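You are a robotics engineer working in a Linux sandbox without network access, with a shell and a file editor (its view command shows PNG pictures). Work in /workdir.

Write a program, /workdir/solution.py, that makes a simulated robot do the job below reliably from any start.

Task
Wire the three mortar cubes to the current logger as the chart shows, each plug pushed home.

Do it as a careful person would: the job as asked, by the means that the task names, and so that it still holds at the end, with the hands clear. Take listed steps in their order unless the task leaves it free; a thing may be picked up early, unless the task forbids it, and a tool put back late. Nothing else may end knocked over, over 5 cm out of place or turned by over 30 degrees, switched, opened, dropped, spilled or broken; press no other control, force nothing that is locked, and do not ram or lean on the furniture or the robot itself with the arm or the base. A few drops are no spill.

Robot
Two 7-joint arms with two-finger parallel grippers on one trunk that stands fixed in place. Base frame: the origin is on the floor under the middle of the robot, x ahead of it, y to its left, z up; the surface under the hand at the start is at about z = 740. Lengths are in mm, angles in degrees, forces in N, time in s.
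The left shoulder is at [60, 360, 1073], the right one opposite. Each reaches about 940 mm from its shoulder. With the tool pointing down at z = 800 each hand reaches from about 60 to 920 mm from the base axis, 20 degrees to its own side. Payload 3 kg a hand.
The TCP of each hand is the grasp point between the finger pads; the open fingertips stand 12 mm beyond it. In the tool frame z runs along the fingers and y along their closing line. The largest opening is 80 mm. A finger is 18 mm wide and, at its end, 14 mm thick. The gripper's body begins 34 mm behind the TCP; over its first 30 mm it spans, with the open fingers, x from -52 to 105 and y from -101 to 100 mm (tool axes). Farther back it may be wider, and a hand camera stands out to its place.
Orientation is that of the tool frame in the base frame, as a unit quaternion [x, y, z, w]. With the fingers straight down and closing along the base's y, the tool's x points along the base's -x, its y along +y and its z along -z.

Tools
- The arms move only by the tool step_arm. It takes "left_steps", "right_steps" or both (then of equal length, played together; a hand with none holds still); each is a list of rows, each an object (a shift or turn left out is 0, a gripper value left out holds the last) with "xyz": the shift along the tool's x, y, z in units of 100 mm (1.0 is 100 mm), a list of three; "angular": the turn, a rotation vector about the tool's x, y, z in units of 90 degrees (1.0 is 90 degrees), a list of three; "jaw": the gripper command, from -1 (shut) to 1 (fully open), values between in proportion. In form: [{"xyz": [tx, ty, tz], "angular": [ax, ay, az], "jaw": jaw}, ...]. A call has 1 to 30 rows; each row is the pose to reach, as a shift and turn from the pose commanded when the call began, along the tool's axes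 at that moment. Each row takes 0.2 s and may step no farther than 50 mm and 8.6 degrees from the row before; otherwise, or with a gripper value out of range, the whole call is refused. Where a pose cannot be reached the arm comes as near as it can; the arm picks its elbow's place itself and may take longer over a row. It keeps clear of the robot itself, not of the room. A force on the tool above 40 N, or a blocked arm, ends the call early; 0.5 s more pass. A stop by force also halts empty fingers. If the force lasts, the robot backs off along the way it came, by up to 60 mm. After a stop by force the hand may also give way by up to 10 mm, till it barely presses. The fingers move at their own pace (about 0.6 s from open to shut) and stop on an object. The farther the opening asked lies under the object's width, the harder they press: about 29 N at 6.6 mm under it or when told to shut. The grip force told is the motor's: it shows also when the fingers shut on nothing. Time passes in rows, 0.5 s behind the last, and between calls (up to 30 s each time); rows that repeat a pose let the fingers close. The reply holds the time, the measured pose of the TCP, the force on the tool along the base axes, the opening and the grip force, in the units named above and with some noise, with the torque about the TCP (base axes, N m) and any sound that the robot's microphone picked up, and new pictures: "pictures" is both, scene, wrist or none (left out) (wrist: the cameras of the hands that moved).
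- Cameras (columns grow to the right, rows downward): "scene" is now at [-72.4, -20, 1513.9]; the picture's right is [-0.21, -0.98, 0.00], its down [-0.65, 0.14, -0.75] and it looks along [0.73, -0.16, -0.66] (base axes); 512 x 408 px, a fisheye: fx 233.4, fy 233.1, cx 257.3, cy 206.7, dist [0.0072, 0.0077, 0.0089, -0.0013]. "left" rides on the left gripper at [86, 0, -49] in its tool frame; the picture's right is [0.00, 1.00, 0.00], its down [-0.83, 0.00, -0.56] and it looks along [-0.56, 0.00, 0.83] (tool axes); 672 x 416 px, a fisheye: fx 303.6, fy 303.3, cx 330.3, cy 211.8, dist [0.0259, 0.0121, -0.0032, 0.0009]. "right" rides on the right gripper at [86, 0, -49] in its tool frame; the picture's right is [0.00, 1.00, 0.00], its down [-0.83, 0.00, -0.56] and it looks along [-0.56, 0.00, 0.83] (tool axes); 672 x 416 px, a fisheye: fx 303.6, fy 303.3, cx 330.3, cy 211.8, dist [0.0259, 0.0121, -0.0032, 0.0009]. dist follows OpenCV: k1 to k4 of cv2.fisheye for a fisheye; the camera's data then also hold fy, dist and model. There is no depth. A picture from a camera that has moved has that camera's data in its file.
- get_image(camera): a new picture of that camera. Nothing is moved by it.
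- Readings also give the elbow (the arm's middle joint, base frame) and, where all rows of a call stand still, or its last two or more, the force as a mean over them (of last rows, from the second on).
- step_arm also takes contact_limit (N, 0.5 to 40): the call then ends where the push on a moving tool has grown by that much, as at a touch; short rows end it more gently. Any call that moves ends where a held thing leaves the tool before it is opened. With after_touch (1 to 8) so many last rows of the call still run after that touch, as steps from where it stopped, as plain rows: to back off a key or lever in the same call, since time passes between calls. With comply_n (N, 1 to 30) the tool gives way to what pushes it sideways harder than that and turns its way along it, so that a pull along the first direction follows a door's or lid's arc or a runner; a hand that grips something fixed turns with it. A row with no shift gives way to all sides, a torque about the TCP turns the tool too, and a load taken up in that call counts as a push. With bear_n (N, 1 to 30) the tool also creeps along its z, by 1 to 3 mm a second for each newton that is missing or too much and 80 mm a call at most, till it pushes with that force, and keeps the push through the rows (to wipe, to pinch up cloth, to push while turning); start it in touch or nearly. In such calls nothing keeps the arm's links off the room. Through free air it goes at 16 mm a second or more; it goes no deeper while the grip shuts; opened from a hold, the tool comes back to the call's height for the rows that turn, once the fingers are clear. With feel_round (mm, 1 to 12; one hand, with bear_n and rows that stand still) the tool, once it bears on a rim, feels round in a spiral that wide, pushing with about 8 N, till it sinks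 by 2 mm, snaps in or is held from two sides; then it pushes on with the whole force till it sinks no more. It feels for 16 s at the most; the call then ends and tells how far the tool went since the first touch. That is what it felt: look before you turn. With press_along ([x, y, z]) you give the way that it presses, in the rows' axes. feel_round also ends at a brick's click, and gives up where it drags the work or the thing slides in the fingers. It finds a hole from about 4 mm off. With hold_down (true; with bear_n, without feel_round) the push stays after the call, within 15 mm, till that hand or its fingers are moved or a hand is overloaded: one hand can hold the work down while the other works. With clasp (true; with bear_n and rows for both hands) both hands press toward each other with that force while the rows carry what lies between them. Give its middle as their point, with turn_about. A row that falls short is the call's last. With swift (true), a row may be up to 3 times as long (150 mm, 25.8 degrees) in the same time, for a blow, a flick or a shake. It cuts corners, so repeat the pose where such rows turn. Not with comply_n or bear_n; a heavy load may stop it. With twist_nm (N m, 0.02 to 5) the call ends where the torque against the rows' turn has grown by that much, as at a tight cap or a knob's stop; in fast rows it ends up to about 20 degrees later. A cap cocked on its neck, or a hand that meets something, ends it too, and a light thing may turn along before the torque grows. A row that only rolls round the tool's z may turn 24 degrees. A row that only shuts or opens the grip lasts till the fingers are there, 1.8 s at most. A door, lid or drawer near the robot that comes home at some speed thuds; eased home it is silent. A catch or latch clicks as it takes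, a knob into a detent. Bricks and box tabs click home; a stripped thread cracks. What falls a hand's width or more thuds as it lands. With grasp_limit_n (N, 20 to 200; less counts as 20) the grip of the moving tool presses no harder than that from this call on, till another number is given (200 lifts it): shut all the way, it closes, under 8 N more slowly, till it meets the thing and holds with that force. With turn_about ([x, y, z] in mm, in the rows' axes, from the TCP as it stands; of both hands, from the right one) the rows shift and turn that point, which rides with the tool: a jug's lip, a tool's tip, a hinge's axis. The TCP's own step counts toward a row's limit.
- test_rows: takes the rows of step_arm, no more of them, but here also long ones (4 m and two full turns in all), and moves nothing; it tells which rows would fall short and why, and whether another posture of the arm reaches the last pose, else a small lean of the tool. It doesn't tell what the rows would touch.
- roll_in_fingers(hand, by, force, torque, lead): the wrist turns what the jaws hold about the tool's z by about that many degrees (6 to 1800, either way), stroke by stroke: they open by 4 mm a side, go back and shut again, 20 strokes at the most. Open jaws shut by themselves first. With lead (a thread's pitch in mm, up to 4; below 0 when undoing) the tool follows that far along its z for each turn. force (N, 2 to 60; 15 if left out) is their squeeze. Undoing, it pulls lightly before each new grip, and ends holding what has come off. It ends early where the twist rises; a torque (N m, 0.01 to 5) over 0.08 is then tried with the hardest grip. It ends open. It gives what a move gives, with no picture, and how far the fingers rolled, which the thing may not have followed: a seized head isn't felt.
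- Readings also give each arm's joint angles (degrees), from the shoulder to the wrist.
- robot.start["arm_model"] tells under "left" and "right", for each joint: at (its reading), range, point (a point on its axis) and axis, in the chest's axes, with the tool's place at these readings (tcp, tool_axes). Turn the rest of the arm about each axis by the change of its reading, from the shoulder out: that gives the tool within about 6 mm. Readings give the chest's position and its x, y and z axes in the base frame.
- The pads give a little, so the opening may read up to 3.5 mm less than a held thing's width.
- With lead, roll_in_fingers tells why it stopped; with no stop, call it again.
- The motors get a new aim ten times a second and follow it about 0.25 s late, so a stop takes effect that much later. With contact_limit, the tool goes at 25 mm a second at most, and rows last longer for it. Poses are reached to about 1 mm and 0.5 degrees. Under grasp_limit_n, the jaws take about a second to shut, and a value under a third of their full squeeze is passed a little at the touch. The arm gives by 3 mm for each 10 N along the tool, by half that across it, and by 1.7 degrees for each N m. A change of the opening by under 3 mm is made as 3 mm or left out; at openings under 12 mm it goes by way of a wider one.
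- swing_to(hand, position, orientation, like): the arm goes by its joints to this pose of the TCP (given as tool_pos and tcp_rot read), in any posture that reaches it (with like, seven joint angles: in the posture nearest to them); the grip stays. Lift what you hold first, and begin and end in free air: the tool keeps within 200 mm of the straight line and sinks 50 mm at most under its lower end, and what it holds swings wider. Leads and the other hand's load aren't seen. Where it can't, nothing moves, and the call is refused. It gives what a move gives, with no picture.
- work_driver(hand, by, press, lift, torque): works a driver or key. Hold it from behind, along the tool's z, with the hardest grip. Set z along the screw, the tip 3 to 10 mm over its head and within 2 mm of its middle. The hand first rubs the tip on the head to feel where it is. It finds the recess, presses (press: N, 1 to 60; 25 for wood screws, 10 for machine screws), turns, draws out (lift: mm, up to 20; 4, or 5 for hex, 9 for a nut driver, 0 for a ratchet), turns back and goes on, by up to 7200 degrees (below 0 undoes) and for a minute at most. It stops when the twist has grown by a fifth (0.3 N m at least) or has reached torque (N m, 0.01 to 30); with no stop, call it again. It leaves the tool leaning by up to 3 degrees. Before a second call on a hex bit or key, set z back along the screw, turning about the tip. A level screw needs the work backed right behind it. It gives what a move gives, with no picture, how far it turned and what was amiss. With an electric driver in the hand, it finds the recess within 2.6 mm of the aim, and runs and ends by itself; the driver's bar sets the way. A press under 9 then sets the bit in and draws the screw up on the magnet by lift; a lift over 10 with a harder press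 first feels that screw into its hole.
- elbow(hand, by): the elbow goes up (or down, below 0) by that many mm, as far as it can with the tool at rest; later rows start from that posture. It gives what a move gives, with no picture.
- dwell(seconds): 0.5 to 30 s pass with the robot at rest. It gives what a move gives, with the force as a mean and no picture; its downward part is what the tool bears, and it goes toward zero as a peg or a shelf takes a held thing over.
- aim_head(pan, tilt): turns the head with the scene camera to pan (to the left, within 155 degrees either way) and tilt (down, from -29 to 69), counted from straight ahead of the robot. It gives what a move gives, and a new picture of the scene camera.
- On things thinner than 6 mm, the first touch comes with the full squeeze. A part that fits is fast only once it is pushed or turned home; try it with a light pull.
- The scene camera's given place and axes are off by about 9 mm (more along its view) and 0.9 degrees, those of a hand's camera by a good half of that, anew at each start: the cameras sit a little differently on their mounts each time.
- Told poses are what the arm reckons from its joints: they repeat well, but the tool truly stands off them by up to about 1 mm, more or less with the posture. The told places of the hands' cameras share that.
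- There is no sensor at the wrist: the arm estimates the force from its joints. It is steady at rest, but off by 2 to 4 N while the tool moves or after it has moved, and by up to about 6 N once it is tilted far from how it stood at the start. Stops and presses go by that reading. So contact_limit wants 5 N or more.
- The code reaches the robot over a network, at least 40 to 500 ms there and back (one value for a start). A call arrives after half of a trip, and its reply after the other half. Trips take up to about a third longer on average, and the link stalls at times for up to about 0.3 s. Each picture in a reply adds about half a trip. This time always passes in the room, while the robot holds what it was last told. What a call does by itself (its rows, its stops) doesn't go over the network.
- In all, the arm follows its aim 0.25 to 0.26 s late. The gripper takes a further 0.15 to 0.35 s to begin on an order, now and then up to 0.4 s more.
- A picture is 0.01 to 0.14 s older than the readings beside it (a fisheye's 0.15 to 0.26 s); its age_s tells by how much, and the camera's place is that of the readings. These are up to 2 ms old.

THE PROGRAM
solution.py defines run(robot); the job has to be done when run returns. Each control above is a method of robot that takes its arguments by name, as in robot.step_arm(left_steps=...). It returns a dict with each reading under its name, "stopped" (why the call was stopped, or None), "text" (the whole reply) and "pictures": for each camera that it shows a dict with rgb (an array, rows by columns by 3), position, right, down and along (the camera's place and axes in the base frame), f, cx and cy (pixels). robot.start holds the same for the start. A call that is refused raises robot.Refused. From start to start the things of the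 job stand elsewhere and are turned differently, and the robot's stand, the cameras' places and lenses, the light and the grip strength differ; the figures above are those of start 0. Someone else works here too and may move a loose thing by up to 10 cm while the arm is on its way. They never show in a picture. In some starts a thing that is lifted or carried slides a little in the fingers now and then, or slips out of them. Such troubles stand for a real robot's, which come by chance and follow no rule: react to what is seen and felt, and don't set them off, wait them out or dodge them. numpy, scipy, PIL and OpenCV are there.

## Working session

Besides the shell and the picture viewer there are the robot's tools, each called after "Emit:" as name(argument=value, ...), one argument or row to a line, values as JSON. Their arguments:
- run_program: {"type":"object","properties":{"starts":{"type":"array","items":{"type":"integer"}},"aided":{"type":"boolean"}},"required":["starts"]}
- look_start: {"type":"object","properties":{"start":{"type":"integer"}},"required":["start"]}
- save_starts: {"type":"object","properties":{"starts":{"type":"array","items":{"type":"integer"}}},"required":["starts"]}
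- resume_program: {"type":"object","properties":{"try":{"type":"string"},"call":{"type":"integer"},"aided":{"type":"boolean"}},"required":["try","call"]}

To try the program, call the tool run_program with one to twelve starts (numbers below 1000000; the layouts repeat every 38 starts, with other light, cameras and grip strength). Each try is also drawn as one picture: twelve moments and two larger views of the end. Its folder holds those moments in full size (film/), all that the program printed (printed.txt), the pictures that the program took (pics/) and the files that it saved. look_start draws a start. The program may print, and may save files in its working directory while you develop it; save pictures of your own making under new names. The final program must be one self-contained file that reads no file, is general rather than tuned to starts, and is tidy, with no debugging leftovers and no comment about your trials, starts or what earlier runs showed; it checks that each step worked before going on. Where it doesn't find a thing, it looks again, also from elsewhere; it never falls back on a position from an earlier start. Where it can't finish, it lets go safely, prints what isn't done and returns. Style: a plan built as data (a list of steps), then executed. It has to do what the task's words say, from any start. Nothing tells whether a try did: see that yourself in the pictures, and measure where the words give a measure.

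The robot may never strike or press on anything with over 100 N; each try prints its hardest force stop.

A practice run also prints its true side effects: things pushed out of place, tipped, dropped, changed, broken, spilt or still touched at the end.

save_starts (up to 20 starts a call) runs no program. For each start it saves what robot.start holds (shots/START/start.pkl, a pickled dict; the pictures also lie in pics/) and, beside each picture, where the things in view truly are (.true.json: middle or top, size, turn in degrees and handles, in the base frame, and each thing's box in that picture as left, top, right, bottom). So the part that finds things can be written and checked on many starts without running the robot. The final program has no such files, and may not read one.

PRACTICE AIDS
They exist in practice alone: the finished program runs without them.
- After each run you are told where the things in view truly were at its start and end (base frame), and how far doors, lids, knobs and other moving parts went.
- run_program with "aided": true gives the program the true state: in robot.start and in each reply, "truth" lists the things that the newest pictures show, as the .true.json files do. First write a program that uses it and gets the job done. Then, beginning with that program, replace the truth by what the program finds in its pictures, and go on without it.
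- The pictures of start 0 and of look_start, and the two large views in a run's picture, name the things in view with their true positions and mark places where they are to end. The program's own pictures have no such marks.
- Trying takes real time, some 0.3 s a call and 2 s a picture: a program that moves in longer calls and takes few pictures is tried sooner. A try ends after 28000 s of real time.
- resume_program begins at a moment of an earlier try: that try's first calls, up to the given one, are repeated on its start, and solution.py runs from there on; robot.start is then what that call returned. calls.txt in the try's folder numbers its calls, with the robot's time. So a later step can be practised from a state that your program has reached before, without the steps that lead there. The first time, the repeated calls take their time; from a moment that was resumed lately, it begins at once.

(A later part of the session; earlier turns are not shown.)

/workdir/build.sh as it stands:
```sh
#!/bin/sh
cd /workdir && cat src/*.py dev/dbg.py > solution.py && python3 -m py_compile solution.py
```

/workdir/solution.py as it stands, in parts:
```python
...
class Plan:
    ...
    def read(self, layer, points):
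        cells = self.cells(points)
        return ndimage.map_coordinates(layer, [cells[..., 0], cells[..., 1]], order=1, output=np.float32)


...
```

```bash
cd /workdir; ls; wc -l src/*.py dev/dbg.py; ./build.sh; python3 -c "import ast;ast.parse(open('solution.py').read())"; cat src/a_head.py src/b_rig.py
```

```text
__pycache__
build.sh
dev
old
pics
runs
shots
solution.py
src
start0
  120 src/a_head.py
  177 src/b_rig.py
  247 src/c_sockets.py
  260 src/d_plugs.py
   83 src/e_chart.py
  155 src/f_grips.py
  666 src/g_job.py
   84 src/h_plan.py
   33 dev/dbg.py
 1825 total
import collections
import contextlib
import functools
import itertools
import math

import cv2
import numpy as np
from scipy import ndimage, optimize
from scipy.spatial.transform import Rotation

HANDS = ("left", "right")
SIDE = {"left": 1.0, "right": -1.0}
TABLE_Z = 740.0
UP = np.array([0.0, 0.0, 1.0])


class Setback(Exception):
    """Something that kept a step from being done this time."""


# ---------------------------------------------------------------- geometry

def unit(v):
    v = np.asarray(v, float)
    return v / np.maximum(np.linalg.norm(v, axis=-1, keepdims=True), 1e-9)


def heading(yaw):
    """The level direction that is turned by yaw degrees from the base's x."""
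    return np.array([math.cos(math.radians(yaw)), math.sin(math.radians(yaw)), 0.0])


def yaw_of(v):
    return math.degrees(math.atan2(v[1], v[0]))


def wrap(angle):
    return (angle + 180.0) % 360.0 - 180.0


def tool_axes(yaw=0.0, tilt=0.0, roll=0.0):
    """Fingers down, facing along yaw with the camera behind; tilt puts the fingertips ahead."""
    return Rotation.from_euler("ZYX", [yaw, -tilt, roll], degrees=True).as_matrix() @ np.diag([-1.0, 1.0, -1.0])


def angles_of(axes):
    yaw, pitch, roll = Rotation.from_matrix(axes @ np.diag([-1.0, 1.0, -1.0])).as_euler("ZYX", degrees=True)
    return np.array([yaw, -pitch, roll])


class View:
    """A fisheye picture with its camera; mount is the correction of the camera's seat (mm, radians)."""

    def __init__(self, data, hand=None, mount=None):
        self.hand = hand
        self.rgb = np.ascontiguousarray(data["rgb"])
        u, _, v = np.linalg.svd(np.array([data["right"], data["down"], data["along"]], float).T)
        self.told = (np.array(data["position"], float), u @ v)
        self.f = np.array([data["f"], data["fy"]], float)
        self.c = np.array([data["cx"], data["cy"]], float)
        self.k = np.array(data["dist"], float)
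        self.seat(np.zeros(6) if mount is None else mount)

    def seat(self, mount):
        position, axes = self.told
        self.position = position + axes @ mount[:3]
        self.axes = axes @ Rotation.from_rotvec(mount[3:]).as_matrix()

    def rings(self):
        return find_rings(self)

    def _stretch(self, angle):
        a = angle * angle
        return 1 + a * (self.k[0] + a * (self.k[1] + a * (self.k[2] + a * self.k[3])))

    def project(self, points):
        q = (np.asarray(points, float) - self.position) @ self.axes
        radius = np.maximum(np.hypot(q[..., 0], q[..., 1]), 1e-9)
        angle = np.arctan2(radius, q[..., 2])
        return q[..., :2] * (angle * self._stretch(angle) / radius)[..., None] * self.f + self.c

    def ray(self, pixels):
        m = (np.asarray(pixels, float) - self.c) / self.f
        bent = np.maximum(np.linalg.norm(m, axis=-1), 1e-9)
        angle = bent
        for _ in range(8):
            angle = bent / self._stretch(angle)
        return np.concatenate([m * (np.sin(angle) / bent)[..., None], np.cos(angle)[..., None]], -1) @ self.axes.T

    def meet(self, pixels, point, normal):
        """Where the pixels' rays meet a plane."""
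        rays = self.ray(pixels)
        return self.position + rays * (((point - self.position) @ normal) / (rays @ normal))[..., None]

    def inside(self, pixels, margin=2.0):
        height, width = self.rgb.shape[:2]
        x, y = pixels[..., 0], pixels[..., 1]
        in_circle = np.hypot(x - self.c[0], y - self.c[1]) < 0.5 * width - 12.0
        return in_circle & (x > margin) & (y > margin) & (x < width - 1 - margin) & (y < height - 1 - margin)

    def behind_fingers(self, points):
        """Whether points lie in the part of the picture that the hand's own fingers can cover."""
        pixels = self.project(points) - self.c
        aside = np.abs(pixels[..., 0])
        return (pixels[..., 1] > 78.0 + 1.4 * np.maximum(aside - 190.0, 0.0))

    def sample(self, points):
        """The colours seen at a 2-D array of points, and which of the points are in the picture."""
        pixels = self.project(points).astype(np.float32)
        colours = cv2.remap(self.rgb.astype(np.float32), pixels[..., 0], pixels[..., 1], cv2.INTER_LINEAR,
                            borderMode=cv2.BORDER_REPLICATE)
        return colours, self.inside(pixels)


def grid(origin, row_step, column_step, rows, columns):
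    return (np.asarray(origin, float) + np.arange(rows)[:, None, None] * np.asarray(row_step, float)
            + np.arange(columns)[None, :, None] * np.asarray(column_step, float))


# ---------------------------------------------------------------- motion

REACH = 711.0                   # from the shoulder to the wrist, a little short of stretched
WRIST_BACK, WRIST_ASIDE = 207.0, 88.0       # the wrist's place behind the TCP and off the tool's axis
WRIST_MIDDLE = -45.0            # of the last joint's range
WRIST_EASY = 150.0              # how far it turns from there without help from the elbow


class Rig:
    """The robot with its latest readings; poses are (position, (yaw, tilt, roll)) in the base frame."""

    def __init__(self, robot):
        self.robot = robot
        self.state = robot.start
        self.mount = {hand: np.zeros(6) for hand in HANDS}
        self.shoulder = {hand: np.add(robot.start["chest position"], robot.start["arm_model"][hand]["point"][1])
                         for hand in HANDS}
        self.aim = {hand: (self.position(hand), self.axes(hand)) for hand in HANDS}
        self.snaps = 0

    def call(self, name, **arguments):
        reply = getattr(self.robot, name)(**arguments)
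        if "left_tool_pos" in reply:
            self.state = reply
        self.snaps += "snap" in str(reply.get("heard"))
        return reply

    def position(self, hand):
        return np.array(self.state[hand + "_tool_pos"], float)

    def axes(self, hand):
        return Rotation.from_quat(self.state[hand + "_tcp_rot"]).as_matrix()

    def bearing(self, hand, position):
        return yaw_of(position - self.shoulder[hand])

    def angles(self, hand):
        """The commanded yaw, tilt and roll, with the yaw counted as far round as the wrist has turned."""
        position, axes = self.aim[hand]
        angles = angles_of(axes)
        turned = self.bearing(hand, position) + SIDE[hand] * self.state[hand + "_joint angles"][6]
        angles[0] = turned + wrap(angles[0] - turned)
        return angles

    def wrist_yaw(self, hand, position, yaw):
        """The count of a yaw that lies nearest to the wrist's range."""
        middle = self.bearing(hand, position) + SIDE[hand] * WRIST_MIDDLE
        return middle + wrap(yaw - middle)

    def strain(self, hand, position, yaw):
        """By how many degrees the elbow has to help the wrist to this yaw."""
        return max(abs(wrap(yaw - self.bearing(hand, position) - SIDE[hand] * WRIST_MIDDLE)) - WRIST_EASY, 0.0)

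    def spare_reach(self, hand, position, angles):
        along = tool_axes(*angles)[:, 2]
        arm = position - WRIST_BACK * along - self.shoulder[hand]
        wrist = arm - WRIST_ASIDE * unit(arm - (arm @ along) * along)
        return REACH - np.linalg.norm(wrist) - 2.0 * self.strain(hand, position, angles[0])

    def within_reach(self, hand, position, angles):
        """The position, drawn toward the shoulder as far as is needed."""
        short = max(10.0 - self.spare_reach(hand, position, angles), 0.0)
        return position - short * heading(self.bearing(hand, position))

    def width(self, hand):
        return float(self.state[hand + "_gripper_width"])

    def force(self, hand):
        return np.array(self.state[hand + "_contact_force"], float)

    def _poses(self, paths, step):
        """Poses a row apart along the hands' paths, leg by leg together; what is None stays as it was."""
        now = {hand: (self.aim[hand][0], self.angles(hand)) for hand in paths}
        poses = {hand: [] for hand in paths}
        for leg in itertools.zip_longest(*paths.values(), fillvalue=(None, None)):
            goals = {hand: [old if new is None else np.asarray(new, float) for old, new in zip(now[hand], goal)]
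                     for hand, goal in zip(paths, leg)}
            count = max(max(1, math.ceil(np.linalg.norm(goals[hand][0] - now[hand][0]) / step),
                            math.ceil(np.linalg.norm(goals[hand][1] - now[hand][1]) / 7.5)) for hand in paths)
            for hand, share in itertools.product(paths, np.arange(1, count + 1) / count):
                position, angles = (old + share * (new - old) for old, new in zip(now[hand], goals[hand]))
                poses[hand].append((position, tool_axes(*angles)))
            now = goals
        return poses

    def _rows(self, hand, poses, opening):
        position, axes = self.aim[hand]
        rows = [{"xyz": ((goal - position) @ axes / 100.0).tolist(),
                 "angular": (Rotation.from_matrix(axes.T @ turned).as_rotvec(degrees=True) / 90.0).tolist()}
                for goal, turned in poses]
        return rows if opening is None else [dict(row, jaw=opening / 40.0 - 1.0) for row in rows]

    def _follow(self, hand, pose, lost):
        """Keeps track of the commanded pose, which rows count from, leaning on the measured one."""
        position, axes = pose
        share = 1.0 if lost else 0.3 if np.linalg.norm(self.force(hand)) < 5.0 else 0.0
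        if share and np.linalg.norm(self.position(hand) - position) > 3.0:
            share = 1.0
        slip = Rotation.from_matrix(axes.T @ self.axes(hand)).as_rotvec()
        self.aim[hand] = (position + share * (self.position(hand) - position),
                          axes @ Rotation.from_rotvec(share * slip).as_matrix())

    def go(self, paths, step=42.0, opening=None, rest=0, look=False, **options):
        """Moves one or both hands along their paths, then rests for some rows; gives the last reply.

        A move that feels its way may end early; any other has to arrive."""
        poses = self._poses(paths, step)
        count = max(map(len, poses.values())) + rest + (1 if look else 0)
        poses = {hand: some + some[-1:] * (count - len(some)) for hand, some in poses.items()}
        turning = any(turn is not None for path in paths.values() for _, turn in path)
        size = 22 if turning else 30
        at_rest = {hand: self.force(hand) for hand in paths}
        limit = options.pop("contact_limit", None)
        for first in range(0, count, size):
            if limit:
                borne = max(np.linalg.norm(self.force(hand) - at_rest[hand]) for hand in paths)
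                options["contact_limit"] = max(limit - float(borne), 5.0)
            part = {hand: some[first:first + size] for hand, some in poses.items()}
            rows = {hand + "_steps": self._rows(hand, some, opening) for hand, some in part.items()}
            pictures = "wrist" if look and first + size >= count else "none"
            reply = self.call("step_arm", pictures=pictures, **rows, **options)
            short = "out of reach" in reply["text"]
            ended = reply["stopped"] or short and any(np.linalg.norm(self.position(hand) - some[-1][0]) > 7.0
                                                      for hand, some in part.items())
            for hand, some in part.items():
                self._follow(hand, some[-1], lost=reply["stopped"] or short or "bear_n" in options)
            if ended and not (reply["stopped"] and options):
                raise Setback(reply["stopped"] or "a place was out of reach")
            if ended:
                break
        return reply

    def swing(self, hand, position, angles):
        """Goes through free air by the joints, which puts the elbow into the arm's upright plane."""
        first, axes = -SIDE[hand] * self.bearing(hand, position), tool_axes(*angles)
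        like = [first, 0.0, 0.0, 120.0, 0.0, 60.0, first + SIDE[hand] * self.wrist_yaw(hand, position, angles[0])]
        try:
            reply = self.call("swing_to", hand=hand, position=[float(value) for value in position],
                              orientation=Rotation.from_matrix(axes).as_quat().tolist(), like=like)
            self._follow(hand, (np.array(position, float), axes), lost=reply["stopped"])
        except self.robot.Refused as refusal:
            note(" swing refused", hand, position, refusal)
            self.move(hand, position, angles)

    def haul(self, hand, position, angles=None, limit=5.0):
        """Moves slowly, ready to stop; goes on after a passing tug, and gives False where it is held again."""
        stops = []
        while self.move(hand, position, angles, step=18.0, contact_limit=limit)["stopped"]:
            here = self.position(hand)
            note("  tug", here, self.force(hand), "to", np.array(position), "call", len(LOG))
            if len(stops) > 8 or sum(np.linalg.norm(here - stop) < 15.0 for stop in stops) > 1:
                return False
            stops.append(here)
        return True

    def move(self, hand, position=None, angles=None, **options):
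        return self.go({hand: [(position, angles)]}, **options)

    def shift(self, hand, by, **options):
        return self.move(hand, self.aim[hand][0] + by, **options)

    def press(self, hand, along, force, rows, **options):
        """Lets the tool creep along a direction till it bears with that force."""
        along = (unit(along) @ self.aim[hand][1]).tolist()
        return self.move(hand, rest=rows - 1, bear_n=force, press_along=along, **options)

    def view(self, hand, reply=None):
        if reply is None or hand not in reply["pictures"]:
            reply = self.call("get_image", camera=hand)
        return View(reply["pictures"][hand], hand, self.mount[hand])

    def look(self, poses, **options):
        """Brings hands to their poses and gives their cameras' views."""
        reply = self.go({hand: [pose] for hand, pose in poses.items()}, look=True, **options)
        return [self.view(hand, reply) for hand in poses]
```

```bash
cd /workdir; cat src/g_job.py
```

```text
# ---------------------------------------------------------------- the bench

TRAVEL_Z = 905.0                # fingertips pass over everything at this height of the TCP
VIEW_Z = 1000.0
OPEN = 80.0
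AJAR = 22.0                     # an opening that lets go of a plug and spares its neighbours


class Bench:
    """What is known of the things and the leads, and how the hands get about to look at them."""

    def __init__(self, robot):
        self.rig = Rig(robot)
        self.things, self.cubes, self.logger = [], [], None
        self.leads, self.ends, self.links = [], [], []
        self.plans, self.edge, self.scanned = [], None, False
        self.fronts = []            # views of the things' faces
        self.ghosts = []            # what looked like a plug from afar, but not from near
        self.checked = []           # the things whose plugs were seen to be in since a lead was last moved

    # ---- getting about

    def parked(self, hand):
        return np.array([390.0, 400.0 * SIDE[hand], 1060.0])

    def rise(self):
        """Lifts the hands that are down among the things."""
        low = [hand for hand in HANDS if self.rig.aim[hand][0][2] < TRAVEL_Z - 10]
        if low:
            self.rig.go({hand: [((*self.rig.aim[hand][0][:2], TRAVEL_Z), None)] for hand in low})

    def swing(self, hand, position, angles):
        """Takes a hand to a place high over the bench."""
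        here = self.rig.aim[hand][0]
        if here[2] < VIEW_Z - 50:
            self.rig.move(hand, (*here[:2], VIEW_Z - 40))
        self.rig.swing(hand, position, angles)

    def park(self, hand):
        if np.linalg.norm(self.rig.aim[hand][0] - self.parked(hand)) > 20:
            self.swing(hand, self.parked(hand), (0, 0, 0))

    def visit(self, hand, position, angles, opening=OPEN, look=True):
        """Brings one hand to a pose in free air, with the other out of its way, and looks from there."""
        rig = self.rig
        self.rise()
        self.park(HANDS[hand == "left"])
        angles = (rig.wrist_yaw(hand, position, angles[0]), *angles[1:])
        if np.linalg.norm(rig.aim[hand][0] - self.parked(hand)) < 20 or abs(rig.state[hand + "_joint angles"][2]) > 25:
            self.swing(hand, rig.within_reach(hand, np.array([*position[:2], VIEW_Z - 30]), angles), angles)
        path = [((*position[:2], max(position[2], TRAVEL_Z)), angles)] + [(position, None)] * int(position[2] < TRAVEL_Z)
        reply = rig.go({hand: path}, opening=opening, look=look)
        return rig.view(hand, reply) if look else None

    def peer(self, hand, position, angles):
        """A view from a pose, or from as near to it as the hand reaches."""
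        return self.visit(hand, self.rig.within_reach(hand, np.array(position, float), angles), angles)

    def nearest_hand(self, position):
        return min(HANDS, key=lambda hand: np.linalg.norm(position - self.rig.shoulder[hand]))

    def allowed(self, hand, place):
        """Whether a hand can work there with the other one parked."""
        return np.linalg.norm((place - self.parked(HANDS[hand == "left"]))[:2]) > 265

    def withdraw(self):
        self.rise()
        for hand in HANDS:
            self.park(hand)

    # ---- finding the sockets

    def others(self, thing):
        return [other for other in self.things if other is not thing]

    def survey(self):
        """Finds the things by their sockets, and from the same pictures how the hands' cameras sit."""
        rig, views = self.rig, []
        for hand in HANDS:
            self.swing(hand, np.array([480.0, 160.0 * SIDE[hand], 980.0]), (0, 25, 0))
        for x in (480.0, 600.0, 400.0):
            views += rig.look({hand: ((x, 160 * SIDE[hand], 980), (0, 25, 0)) for hand in HANDS})
            if len(pair_groups(views)) >= 4:
                break
        else:
            raise Setback("the sockets were not found")
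        places = np.array([group[0]["places"].mean(0) for group in pair_groups(views)])
        front = np.array([np.median(places[:, 0]), (places[:, 1].min() + places[:, 1].max()) / 2 - 60, TABLE_Z])
        stations = [((120, 40, 150, 0, 0, 0), (120, -260, 150, 0, 0, 0)),
                    ((140, 290, 150, 0, 0, 0), (120, -40, 150, 0, 0, 0)),
                    ((160, 300, 145, -35, 15, 0), (140, -150, 145, 35, 15, 0)),
                    ((140, 180, 150, 35, 0, 0), (140, -180, 150, -35, 0, 0)),
                    ((170, 200, 160, 0, 20, -20), (160, -160, 160, 0, 20, 20))]
        for aside in (0.0, 50.0, -50.0):
            for station in stations:
                views += rig.look({hand: (front + (-back, left + aside, up), angles)
                                   for hand, (back, left, up, *angles) in zip(HANDS, station)})
            groups = [group for group in pair_groups(views) if len(group) > 1]
            if len(groups) >= 6:
                groups = sorted(sorted(groups, key=len)[-6:], key=lambda group: -group[0]["places"][0, 1])
                tracks = [[pair["rings"][k] for pair in group] for group in groups for k in (0, 1)]
                places, rig.mount = adjust(tracks, np.concatenate([group[0]["places"] for group in groups]), rig.mount, 1e3)
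                low = places[:, 2] < (places[:, 2].min() + places[:, 2].max()) / 2
                if low.sum() == 6:
                    places[:, 2] = heights = TABLE_Z + np.where(low, *SOCKET_HEIGHTS)
                    places, rig.mount = adjust(tracks, places, rig.mount, 0.3)
                    places[:, 2] = heights
                    self.logger = Thing(places[low])
                    self.cubes = [Thing(pair) for pair in places[~low].reshape(3, 2, 3)]
                    self.things, self.fronts = [self.logger] + self.cubes, views
                    note("things", [(thing.middle, round(thing.yaw, 1)) for thing in self.things])
                    return
        raise Setback("not all sockets were found")

    def refind(self, thing):
        """Looks where a thing stands now, from other places too; gives the views and the plugs seen in it."""
        wanted, views, plugs, before = thing.free(), [], [], thing.middle
        middle = np.mean([thing.socket(i) for i in wanted], 0) if wanted else thing.middle
        for number, (back, left) in enumerate(((95, 0), (140, 50), (140, -50), (210, 0))):
            views.append(self.peer(self.nearest_hand(middle), (middle[0] - back, middle[1] + left, TRAVEL_Z + 10), (0, 5, 0)))
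            plugs += seated_plugs(views[-1], thing) if any(thing.plugged) else []
            seen = thing.locate(views, self.others(thing), 135.0, plugs if thing.is_logger else ())
            if (len(seen) >= (4 if number < 2 else 3) if thing.is_logger else
                    len(seen) == 2 or thing.square_up(views[-1], min(seen, default=None))):
                thing.backed &= bool(thing.middle[0] > before[0] - 3)
                note(" refound", thing.name, thing.middle, round(thing.yaw, 1), "moved", thing.middle - before, "looks", number + 1, seen)
                return views, plugs
        raise Setback(f"{thing.name} was not found again")

    def read_chart(self):
        """Reads the chart, the cubes' letters and the channels' numbers, and so which cube goes to which sockets."""
        logger, chart = self.logger, None
        x, y, _ = logger.middle
        for hand, back, left in (("left", 40, 20), ("right", 40, -40), ("left", 110, 90), ("right", 110, -110)):
            chart = chart or chart_links(self.peer(hand, (x - back, y + left, 1020), (0, 45, 0)), np.array([x + 200, y, 880]))
            letters = spell([names_above(self.fronts, cube, 0.0, 50.0) for cube in self.cubes], LETTERS)
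            digits = spell([names_above(self.fronts, logger, left, 80.0) for left in logger.offsets.reshape(3, 2).mean(1)], DIGITS)
            if chart and letters and digits:
                break
            if not (letters and digits):
                self.fronts = [self.peer(self.nearest_hand(thing.middle), thing.point(-back - 60, left / 2, 110), (0, 10, 0))
                               for thing in self.things]
        else:
            raise Setback("the names could not be read" if chart else "the chart could not be read")
        logger.channels = digits
        for cube, letter in zip(self.cubes, letters):
            cube.name = "cube " + letter
            self.links.append((cube, digits.index(chart[letter])))
        note("links", [(cube.name, digits[pair]) for cube, pair in self.links])

    def ends_in(self, thing):
        return [end for end in self.ends if end["socket"] and end["socket"][0] is thing]

    def check_plugs(self, thing):
        """Looks whether the plugs in a thing are still there; one that has come out is loose again."""
        views, plugs = self.refind(thing)
        for end in self.ends_in(thing):
            index = end["socket"][1]
            offsets = [(plug["socket"] - thing.socket(index)) @ tool_axes(thing.yaw) for plug in plugs if plug["colour"] == end["colour"]]
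            outs = [out for out, aside, _ in offsets if -10 < out < 24 and abs(aside) < 9]
            note("  check", thing.name, index, np.array(outs), "ring", thing.ring_shows(views, index), "home", end["home"], "call", len(LOG))
            if outs:
                end["out"] = float(np.median(outs))
                end["home"] &= end["out"] < 4.0
            elif thing.ring_shows(views, index):
                thing.plugged[index], self.scanned = False, False
                end.update(socket=None, home=False, snapped=False, stirred=True)
        self.checked.append(thing)

    # ---- finding the leads

    def flatten(self, view, low, high, cell=1.0):
        return Plan(view, low, high, [hull for thing in self.things for hull in thing.hulls()], cell)

    def table_views(self):
        """Plans of the table's two halves as the hands see them from above; then more, from other places."""
        rig, (x, y, _), angles, plans = self.rig, self.logger.middle, (0, -18, 0), []
        self.rise()
        for back, left in ((120, 0), (80, 70), (80, -70), (190, 0)):
            places = {hand: rig.within_reach(hand, np.array([x - back, y + left + 160 * SIDE[hand], VIEW_Z]), angles) for hand in HANDS}
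            for hand in [] if plans else sorted(HANDS, key=lambda hand: rig.aim[hand][0][2]):
                self.swing(hand, places[hand], angles)
            views = rig.look({hand: (places[hand], angles) for hand in HANDS}, opening=OPEN)
            audit_call()
            plans += [self.flatten(view, (x - 390, view.position[1] - 330), (x + 40, view.position[1] + 330)) for view in views]
            self.plans = plans[:2]
            yield plans

    def sighted(self, plans):
        plugs = [dict(plug, score=plug["score"] - 0.0003 * np.linalg.norm((plug["place"] - plan.view.position)[:2]))
                 for plan in plans for plug in find_plugs(plan)]
        return distinct([plug for plug in plugs if plug["score"] > 0.75 or not any(overlap(plug, ghost) for ghost in self.ghosts)])

    def find_leads(self):
        """Finds the twelve plugs and which of them belong together."""
        for plans in self.table_views():
            plugs = self.sighted(plans)
            sets = [[plug for plug in plugs if plug["colour"] == colour][:6] for colour in COLOURS]
            if all(len(some) == 6 and some[-1]["score"] > 0.4 for some in sets):
                break
        else:
            raise Setback("not all plugs were found")
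        self.scanned = True
        self.edge = max(plan.front_edge() for plan in self.plans)
        note("edge", self.edge)
        for some in sets:
            self.leads += min(pairings(some), key=lambda pairs: sum(unlike(a, b) for a, b in pairs))
        for lead in self.leads:
            for end, partner in (lead, lead[::-1]):
                end.update(partner=partner, socket=None, home=False, snapped=False, out=0.0, misses=0,
                           seen=True, stirred=False, sent=None, tries=[])
                self.ends.append(end)
        audit(self)

    def scan(self, wanted):
        """Looks where the loose plugs lie now; looks from other places too if the wanted one does not show."""
        if self.scanned and wanted["seen"]:
            return
        loose = [end for end in self.ends if end["socket"] is None]
        for plans in self.table_views():
            found = follow(loose, self.sighted(plans))
            if any(end is wanted and plug for end, plug in zip(loose, found)):
                break
        for end, plug in zip(loose, found):
            end["seen"] = plug is not None
            if plug:
                end.update(plug, stirred=False, sent=None, tries=end["tries"] if apart(end, plug) < 15 else [])
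        self.scanned = True
        audit(self)
        for thing in self.things:
            if thing.gap(wanted["place"]) < 110 and thing.free() and not thing.shows([plan.view for plan in plans]):
                note(" not shown", thing.name)
                self.refind(thing)

    def inspect(self, hand, end):
        """Looks straight down on a plug from near; gives the plan, or None if no plug shows there."""
        place = end["place"]
        view = self.peer(hand, (place[0] + 72, place[1], TRAVEL_Z), (0, -14, 0))
        plan = self.flatten(view, place[:2] - (300, 300), place[:2] + (140, 300), 0.7)
        plug = refine_plug(plan, end["colour"], place, end["yaw"])
        if plug["score"] < 0.4:
            nearby = find_plugs(self.flatten(view, place[:2] - 60, place[:2] + 60, 0.7))
            plug = max([plug] + [p for p in nearby if p["colour"] == end["colour"] and apart(p, end) < 22], key=lambda p: p["score"])
        note(" inspect", round(plug["score"], 2), "off", plug["place"] - place, round(wrap(plug["yaw"] - end["yaw"]), 1))
        if plug["score"] < 0.3:
            self.ghosts.append({"place": place, "yaw": end["yaw"]})
            end["stirred"] = end["partner"]["stirred"] = True
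            return None
        end.update(plug)
        return plan

    def seek(self, end):
        """Finds a plug that does not show by the cable from the lead's other end; gives the plan and that cable."""
        partner, x = end["partner"], self.logger.middle[0]
        if partner["socket"]:
            thing, index = partner["socket"]
            partner = dict(partner, place=thing.point(-BODY_LENGTH / 2, thing.offsets[index]), yaw=thing.yaw)
        sought = [spot for kind, spot in end["tries"] if kind == "seek"]
        position = np.array([x - 90, (partner["place"][1] + end["place"][1]) / 2 + (0, 60, -60)[len(sought) % 3], VIEW_Z])
        view = self.peer(self.nearest_hand(position), position, (0, -18, 0))
        plan = self.flatten(view, (x - 420, view.position[1] - 450), (x + 40, view.position[1] + 450))
        taken = [other["place"] for other in self.ends if other is not end and other["seen"] and not other["socket"]]
        plug, path = far_end(plan, partner, end["place"], taken + sought[-2:])
        note(" sought", plug["place"], round(plug["yaw"]), round(plug["score"], 2), "call", len(LOG))
< truncated lines 267-425 >

    def rake(self, hand, end, grip):
        """Draws a plug that lies too near the things toward the robot, with shut fingers."""
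        rig = self.rig
        for way in np.arange(20.0, 150.0, 8.0):
            after = Grip(end["place"] - (way, 0, 0), end["yaw"], TILTS[0], AJAR)
            if after.room(self.things) > 14:
                break
        self.hover(hand, grip)
        above = self.set_down(hand, grip.position)
        note(" rake", grip.spot, grip.angles[1], "touch", round(above, 1), "way", round(way))
        self.send(end, after.spot, end["yaw"])
        rig.shift(hand, 0.6 * UP)
        rig.haul(hand, rig.aim[hand][0] - (way + 12, 0, 0), limit=6.0)
        rig.go({hand: [(rig.aim[hand][0] + (6, 0, 2), None), (rig.aim[hand][0] + (6, 0, 50), None)]}, step=15)

    def draw_out(self, hand, end, grip, hands):
        """Pinches a plug's cable, draws the plug out from under what lies on it, and lays it on a bare spot."""
        rig = self.rig
        self.hover(hand, grip)
        above = self.set_down(hand, grip.position)
        rig.shift(hand, 0.3 * UP, opening=0.0, rest=4)
        on_cone = grip.length < BODY_LENGTH / 2 + CONE_LENGTH + FINGER_WIDTH / 2 + 2
        note(" draw out", round(grip.length), "touch", round(above, 1), "width", rig.width(hand))
        if not 0.3 < rig.width(hand) < (10.5 if on_cone else 4.5):
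            self.let_go(hand, grip.opening)
            raise Setback("a cable could not be pinched")
        self.hold(hand, end, grip)
        self.lay_down(hands)

    # ---- plugging in

    def approach(self, thing, index, tilt, tip, depth):
        """The TCP's position with the pin's tip that deep in a socket."""
        return thing.socket(index) + depth * heading(thing.yaw) - tool_axes(thing.yaw, tilt) @ tip

    def glance(self, position=None, angles=None, **options):
        """Moves the held plug and looks; keeps what shows between the fingers."""
        rig, hand = self.rig, self.held["hand"]
        view = rig.view(hand, rig.move(hand, position, angles, look=True, **options))
        sheet = view.sample(rig.position(hand) + SHEET @ rig.axes(hand).T)[0]
        self.held.setdefault("sheets", []).append(sheet / np.percentile(view.rgb, 75))
        return view

    def line_up(self, thing, index, tilt, tip):
        """Brings the held plug before its socket; sees that this is where it was, and that the plug still sits true."""
        rig, hand, end = self.rig, self.held["hand"], self.held["end"]
        over, was = self.approach(thing, index, tilt, tip, -60.0), thing.socket(index)
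        angles, views = (rig.wrist_yaw(hand, over, thing.yaw), tilt, 0), []
        side = math.copysign(30.0, over[1] - end["partner"]["place"][1])
        self.bring((*rig.aim[hand][0][:2], TRAVEL_Z - 20))
        for left in (-side, side):
            self.send(end, over, thing.yaw)
            self.bring((over[0], over[1] + left, TRAVEL_Z), angles)
            views.append(self.glance())
            seen = thing.locate(views, self.others(thing), 14.0)
            if index in seen and len(seen) >= min(len(thing.free()), 2):
                break
        note(" lined up", seen, thing.socket(index) - was, round(thing.yaw, 1), "w", rig.width(hand), "F", rig.force(hand), "side", left == side)
        if not 8.5 < rig.width(hand) < 12.5:
            raise Setback("a plug slipped from the fingers")
        if not seen:
            self.lay_down(HANDS)
            self.refind(thing)
            raise Setback(f"{thing.name} was not where it had been seen")
        before = self.approach(thing, index, tilt, tip, -30.0)
        self.glance((*before[:2], TRAVEL_Z - 25), (rig.wrist_yaw(hand, before, thing.yaw), tilt, 0), step=20)
        eye = (self.glance(before, step=20).position - rig.position(hand)) @ rig.axes(hand)
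        pitch, raised = held_plug(self.held["sheets"], eye, end["colour"], tip, tilt)
        note(" held", pitch, round(raised, 1), "call", len(LOG))
        pickle.dump((self.held["sheets"], eye, end["colour"], tip, tilt), open(f"held_{len(LOG)}.pkl", "wb"))
        if (abs(pitch) > 9.0 or abs(raised) > 4.5) and end["misses"] < 2:
            end["misses"] += 1
            raise Setback("a plug has turned in the fingers")

    def sinks(self, hand, ahead):
        """How far the held plug follows a small move downward; with its pin in a socket it hardly does."""
        rig, start = self.rig, self.rig.position(hand)
        relief = 1.5 + 0.4 * max(-rig.force(hand) @ ahead, 0.0)
        rig.move(hand, start - relief * ahead - 4.5 * UP, step=2.5, rest=1)
        sunk = start[2] - rig.position(hand)[2]
        note("  wiggle", rig.position(hand) - start, rig.force(hand))
        rig.shift(hand, 4.5 * UP, step=3)
        return sunk

    def feel_in(self, thing, index, tilt, tip):
        """Feels the held plug into its socket; gives whether its pin is in, and whether it went in cleanly.

        A thing may give way before a pin that has missed, so depth alone does not show that the pin is in."""
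        rig, hand, ahead, snaps = self.rig, self.held["hand"], heading(thing.yaw), self.rig.snaps
        rig.move(hand, self.approach(thing, index, tilt, tip, -11.0), step=8, rest=1)
        reply = rig.press(hand, ahead, FEELING, 10, feel_round=min(4 + 1.5 * self.held["end"]["misses"], 9))
        back, aside, down = (rig.position(hand) + rig.axes(hand) @ tip - thing.socket(index)) @ tool_axes(thing.yaw)
        turned = abs(angles_of(rig.axes(hand))[1] - tilt)
        note(" feel", 4, np.array([-back, aside, -down]), round(turned, 1), reply.get("heard"), reply.get(f"the {hand} tool went since the first touch"), rig.force(hand), rig.width(hand), str(reply["stopped"])[30:50], "call", len(LOG))
        if rig.snaps > snaps:
            return True, True
        sunk = self.sinks(hand, ahead) if back < -4.0 else math.inf
        return sunk < 3.2, sunk < 1.7 and turned < 2.0 and back < -7.0 and max(abs(aside), abs(down)) < 3.0

    def shove(self, hand, end, shoulder, tilt):
        """Shuts the fingers behind a plug in its socket, slides its thing to the rail and pushes the plug home.

        A plug jams under a push that is not straight, so the hand gives way sideways, and a thing that
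        has slid far, and has turned by it, is left to be looked at first. Gives how far the hand went."""
        rig, thing = self.rig, end["socket"][0]
        ahead, snaps = heading(thing.yaw), rig.snaps
        for back in (12.0, 19.0):
            rig.move(hand, shoulder - (back + 0.15 * tilt) * ahead + 6 * UP, step=10)
            rig.move(hand, opening=0.0, rest=3)
            if rig.width(hand) < 6.0:
                break
            rig.move(hand, opening=AJAR, rest=3)
        start, angles, width = rig.position(hand), (thing.yaw, tilt, 0), rig.width(hand)
        free = itertools.takewhile(lambda way: room(self.others(thing), start + way * ahead, angles, width) > -3
                                   and rig.spare_reach(hand, start + way * ahead, angles) > -10, range(0, 170, 5))
        goal = start + max([*free, 20]) * ahead
        thing.backed = bool(rig.move(hand, goal, step=1.6, contact_limit=SLIDING)["stopped"])
        note(" shove width", width, "went", (rig.position(hand) - start) @ tool_axes(thing.yaw) * (-1, 1, -1), "of", round(np.linalg.norm(goal - start)), "snap", rig.snaps > snaps, "backed", thing.backed, "call", len(LOG))
        for _ in range(2):
            if not (end["home"] or rig.snaps > snaps) and thing.backed and (rig.position(hand) - start) @ ahead < 18.0:
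                reply = rig.press(hand, ahead, LATCHING, 12, comply_n=1.0)
                note("  latch", (rig.position(hand) - start) @ tool_axes(thing.yaw) * (-1, 1, -1), angles_of(rig.axes(hand)) - angles, rig.force(hand), "snap", rig.snaps > snaps, reply["stopped"])
                end["home"] = end["snapped"]
        if rig.snaps > snaps:
            end["home"] = end["snapped"] = True
        rig.move(hand, opening=AJAR, rest=3)
        return rig.position(hand) - start

    def insert(self, end, thing, index, tilt, tip):
        """Plugs the held plug in, lets go of it and sees where that has left the thing."""
        rig, hand = self.rig, self.held["hand"]
        self.line_up(thing, index, tilt, tip)
        ahead, snaps, shift = heading(thing.yaw), rig.snaps, np.zeros(3)
        is_in, clean = self.feel_in(thing, index, tilt, tip)
        pin, snapped = rig.position(hand) + rig.axes(hand) @ tip, rig.snaps > snaps
        thing.plugged[index] = True
        end.update(socket=(thing, index), home=snapped, snapped=snapped, out=5.0, misses=end["misses"] + (not clean))
        if not is_in:
            rig.shift(hand, -45.0 * ahead, step=6)
            self.lay_down(HANDS)
            return self.check_plugs(thing)
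        self.held = None
        end.update(place=thing.point(-50, thing.offsets[index]), yaw=thing.yaw, sent=None)
        rig.move(hand, opening=AJAR, rest=3)
        if clean and not (snapped and thing.backed):
            shoulder = np.array([*(pin - (PIN_LENGTH + BODY_LENGTH) * ahead)[:2], thing.middle[2]])
            shift = self.shove(hand, end, shoulder, tilt)
        rig.shift(hand, 45 * UP, step=15)
        slid = (pin + shift - thing.socket(index)) @ ahead - PIN_LENGTH - 2.5
        note(" slid", round(slid, 1), "home", end["home"], "clean", clean)
        if slid > 5.0 or abs(shift @ heading(thing.yaw + 90)) > 4.0:
            thing.middle = thing.middle + slid * ahead
            if end["home"]:
                self.refind(thing)

    def ways(self, thing, index):
        """The hands and tilts with which a socket can be reached, also once its thing has slid to the rail."""
        place = thing.socket(index) + (self.slide(thing) - 12) * heading(thing.yaw)
        return [(hand, tilt) for hand, tilt in itertools.product(HANDS, TILTS)
                if self.rig.spare_reach(hand, place, (thing.yaw, tilt, 0)) > 0]

    def push_home(self, end):
        """Goes back to a plug that is in its socket and shoves it."""
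        rig, (thing, index) = self.rig, end["socket"]
        self.check_plugs(thing)
        if not end["socket"]:
            raise Setback("a plug has come out of its socket")
        ways = sorted(self.ways(thing, index), key=lambda way: way[1])
        if not ways:
            raise Setback(f"{thing.name} is out of reach")
        (hand, tilt), ahead = ways[0], heading(thing.yaw)
        shoulder = thing.socket(index) - (BODY_LENGTH + max(end["out"], 0.0 if end["home"] else 4.0)) * ahead
        self.visit(hand, shoulder - 14.0 * ahead + 50 * UP, (thing.yaw, tilt, 0), AJAR, look=False)
        thing.middle = thing.middle + max(self.shove(hand, end, shoulder, tilt) @ ahead - 6.0, 0.0) * ahead
        self.scanned = False
        rig.shift(hand, 45 * UP, step=15)
        self.refind(thing)

    def slide(self, thing):
        """How far a thing can be expected to slide before it meets the rail."""
        lines = [other.middle[0] + (0.0 if other.backed else 10.0) for other in self.things]
        return 0.0 if thing.backed else max(lines) - thing.middle[0]

    def in_the_way(self, thing, index):
        """The things that stand so far out that the hand would meet them at this socket."""
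        place = thing.socket(index) + (self.slide(thing) * (not thing.is_logger) - 24) * heading(thing.yaw) + 8 * UP
        return [other for other in self.others(thing)
                if not other.backed and room([other], place, (thing.yaw, TILTS[0], 0), AJAR) < -2]

    def choose(self, plan, end, path, ways):
        """The hand and the grip that promise to get a plug on with the least trouble."""
        rig, grips = self.rig, cable_grips(plan, path)
        if end["score"] > 0.3:
            grips += plug_grips(plan, end, TILTS)
            if Grip(end["place"], end["yaw"], TILTS[0], AJAR).room(self.things) < 8:
                grips += rakes(plan, end, path)
        options = []
        for grip, hand in itertools.product(grips, HANDS):
            spare = grip.spare_reach(rig, hand)
            if spare > 0 and self.allowed(hand, grip.spot) and grip.spot[0] > self.edge + 5:
                cost = EFFORT[grip.kind] + grip.trouble + self.awkward(hand, grip) + max(60 - spare, 0) / 600
                cost += sum(0.4 + 0.4 * (np.linalg.norm(spot - grip.spot) < 5) for kind, spot in end["tries"] if kind == grip.kind)
                if grip.kind in ("plug", "move"):
                    cost += grip.angles[1] / 200 + 0.7 * (grip.kind == "plug" and (hand, grip.angles[1]) not in ways)
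                options.append((cost, hand, grip))
        for cost, hand, grip in sorted(options, key=lambda option: option[0]):
            if grip.room(self.things) > (2 if grip.kind == "rake" else 4):
                note(" choice", grip.kind, hand, "cost", round(cost, 2), "trouble", round(grip.trouble, 2), "tilt", grip.angles[1], "yaw", round(rig.wrist_yaw(hand, grip.position, grip.angles[0])), "along", round((grip.spot - end["place"]) @ heading(end["yaw"])))
                end["tries"].append((grip.kind, grip.spot))
                return hand, grip
        raise Setback("a plug lies where it cannot be taken")

    def plug_in(self, end, thing, index):
        """Takes one end of a lead to its socket or, where it cannot be taken as it lies, frees it first."""
        if end["socket"]:
            return self.push_home(end)
        for other in self.in_the_way(thing, index):
            if not self.ends_in(other):
                raise Setback(f"{other.name} stands in the way")
            return self.push_home(self.ends_in(other)[0])
        self.scan(end)
        note("plug", end["colour"], [e is end for e in self.ends].index(True), end["place"][:2], round(end["yaw"]), "seen", end["seen"], "->", thing.name, index, "t", self.rig.state["t"], "call", len(LOG))
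        ways = self.ways(thing, index)
        if not ways:
            raise Setback("the socket is out of reach")
        hands = {hand for hand, _ in ways}
        takers = sorted(hands, key=lambda hand: self.awkward(hand, Grip(end["place"], end["yaw"], TILTS[0], AJAR)))
        above = end["place"] + (72, 0, TRAVEL_Z - PLUG_Z)
        lookers = [hand for hand in takers if self.rig.spare_reach(hand, above, (0, -14, 0)) > -30 and self.allowed(hand, above)]
        plan = self.inspect((lookers + [self.nearest_hand(end["place"])])[0], end) if end["seen"] else None
        plan, path = (plan, own_cable(plan, end, 420.0)) if plan else self.seek(end)
        hand, grip = self.choose(plan, end, path, ways)
        if grip.kind == "rake":
            return self.rake(hand, end, grip)
        if grip.kind == "cable":
            return self.draw_out(hand, end, grip, hands)
        tip, tilt = self.take(hand, end, grip, plan), grip.angles[1]
        if grip.kind == "plug" and (hand, tilt) in ways:
            return self.insert(end, thing, index, tilt, tip)
        return self.lay_down(hands)
```

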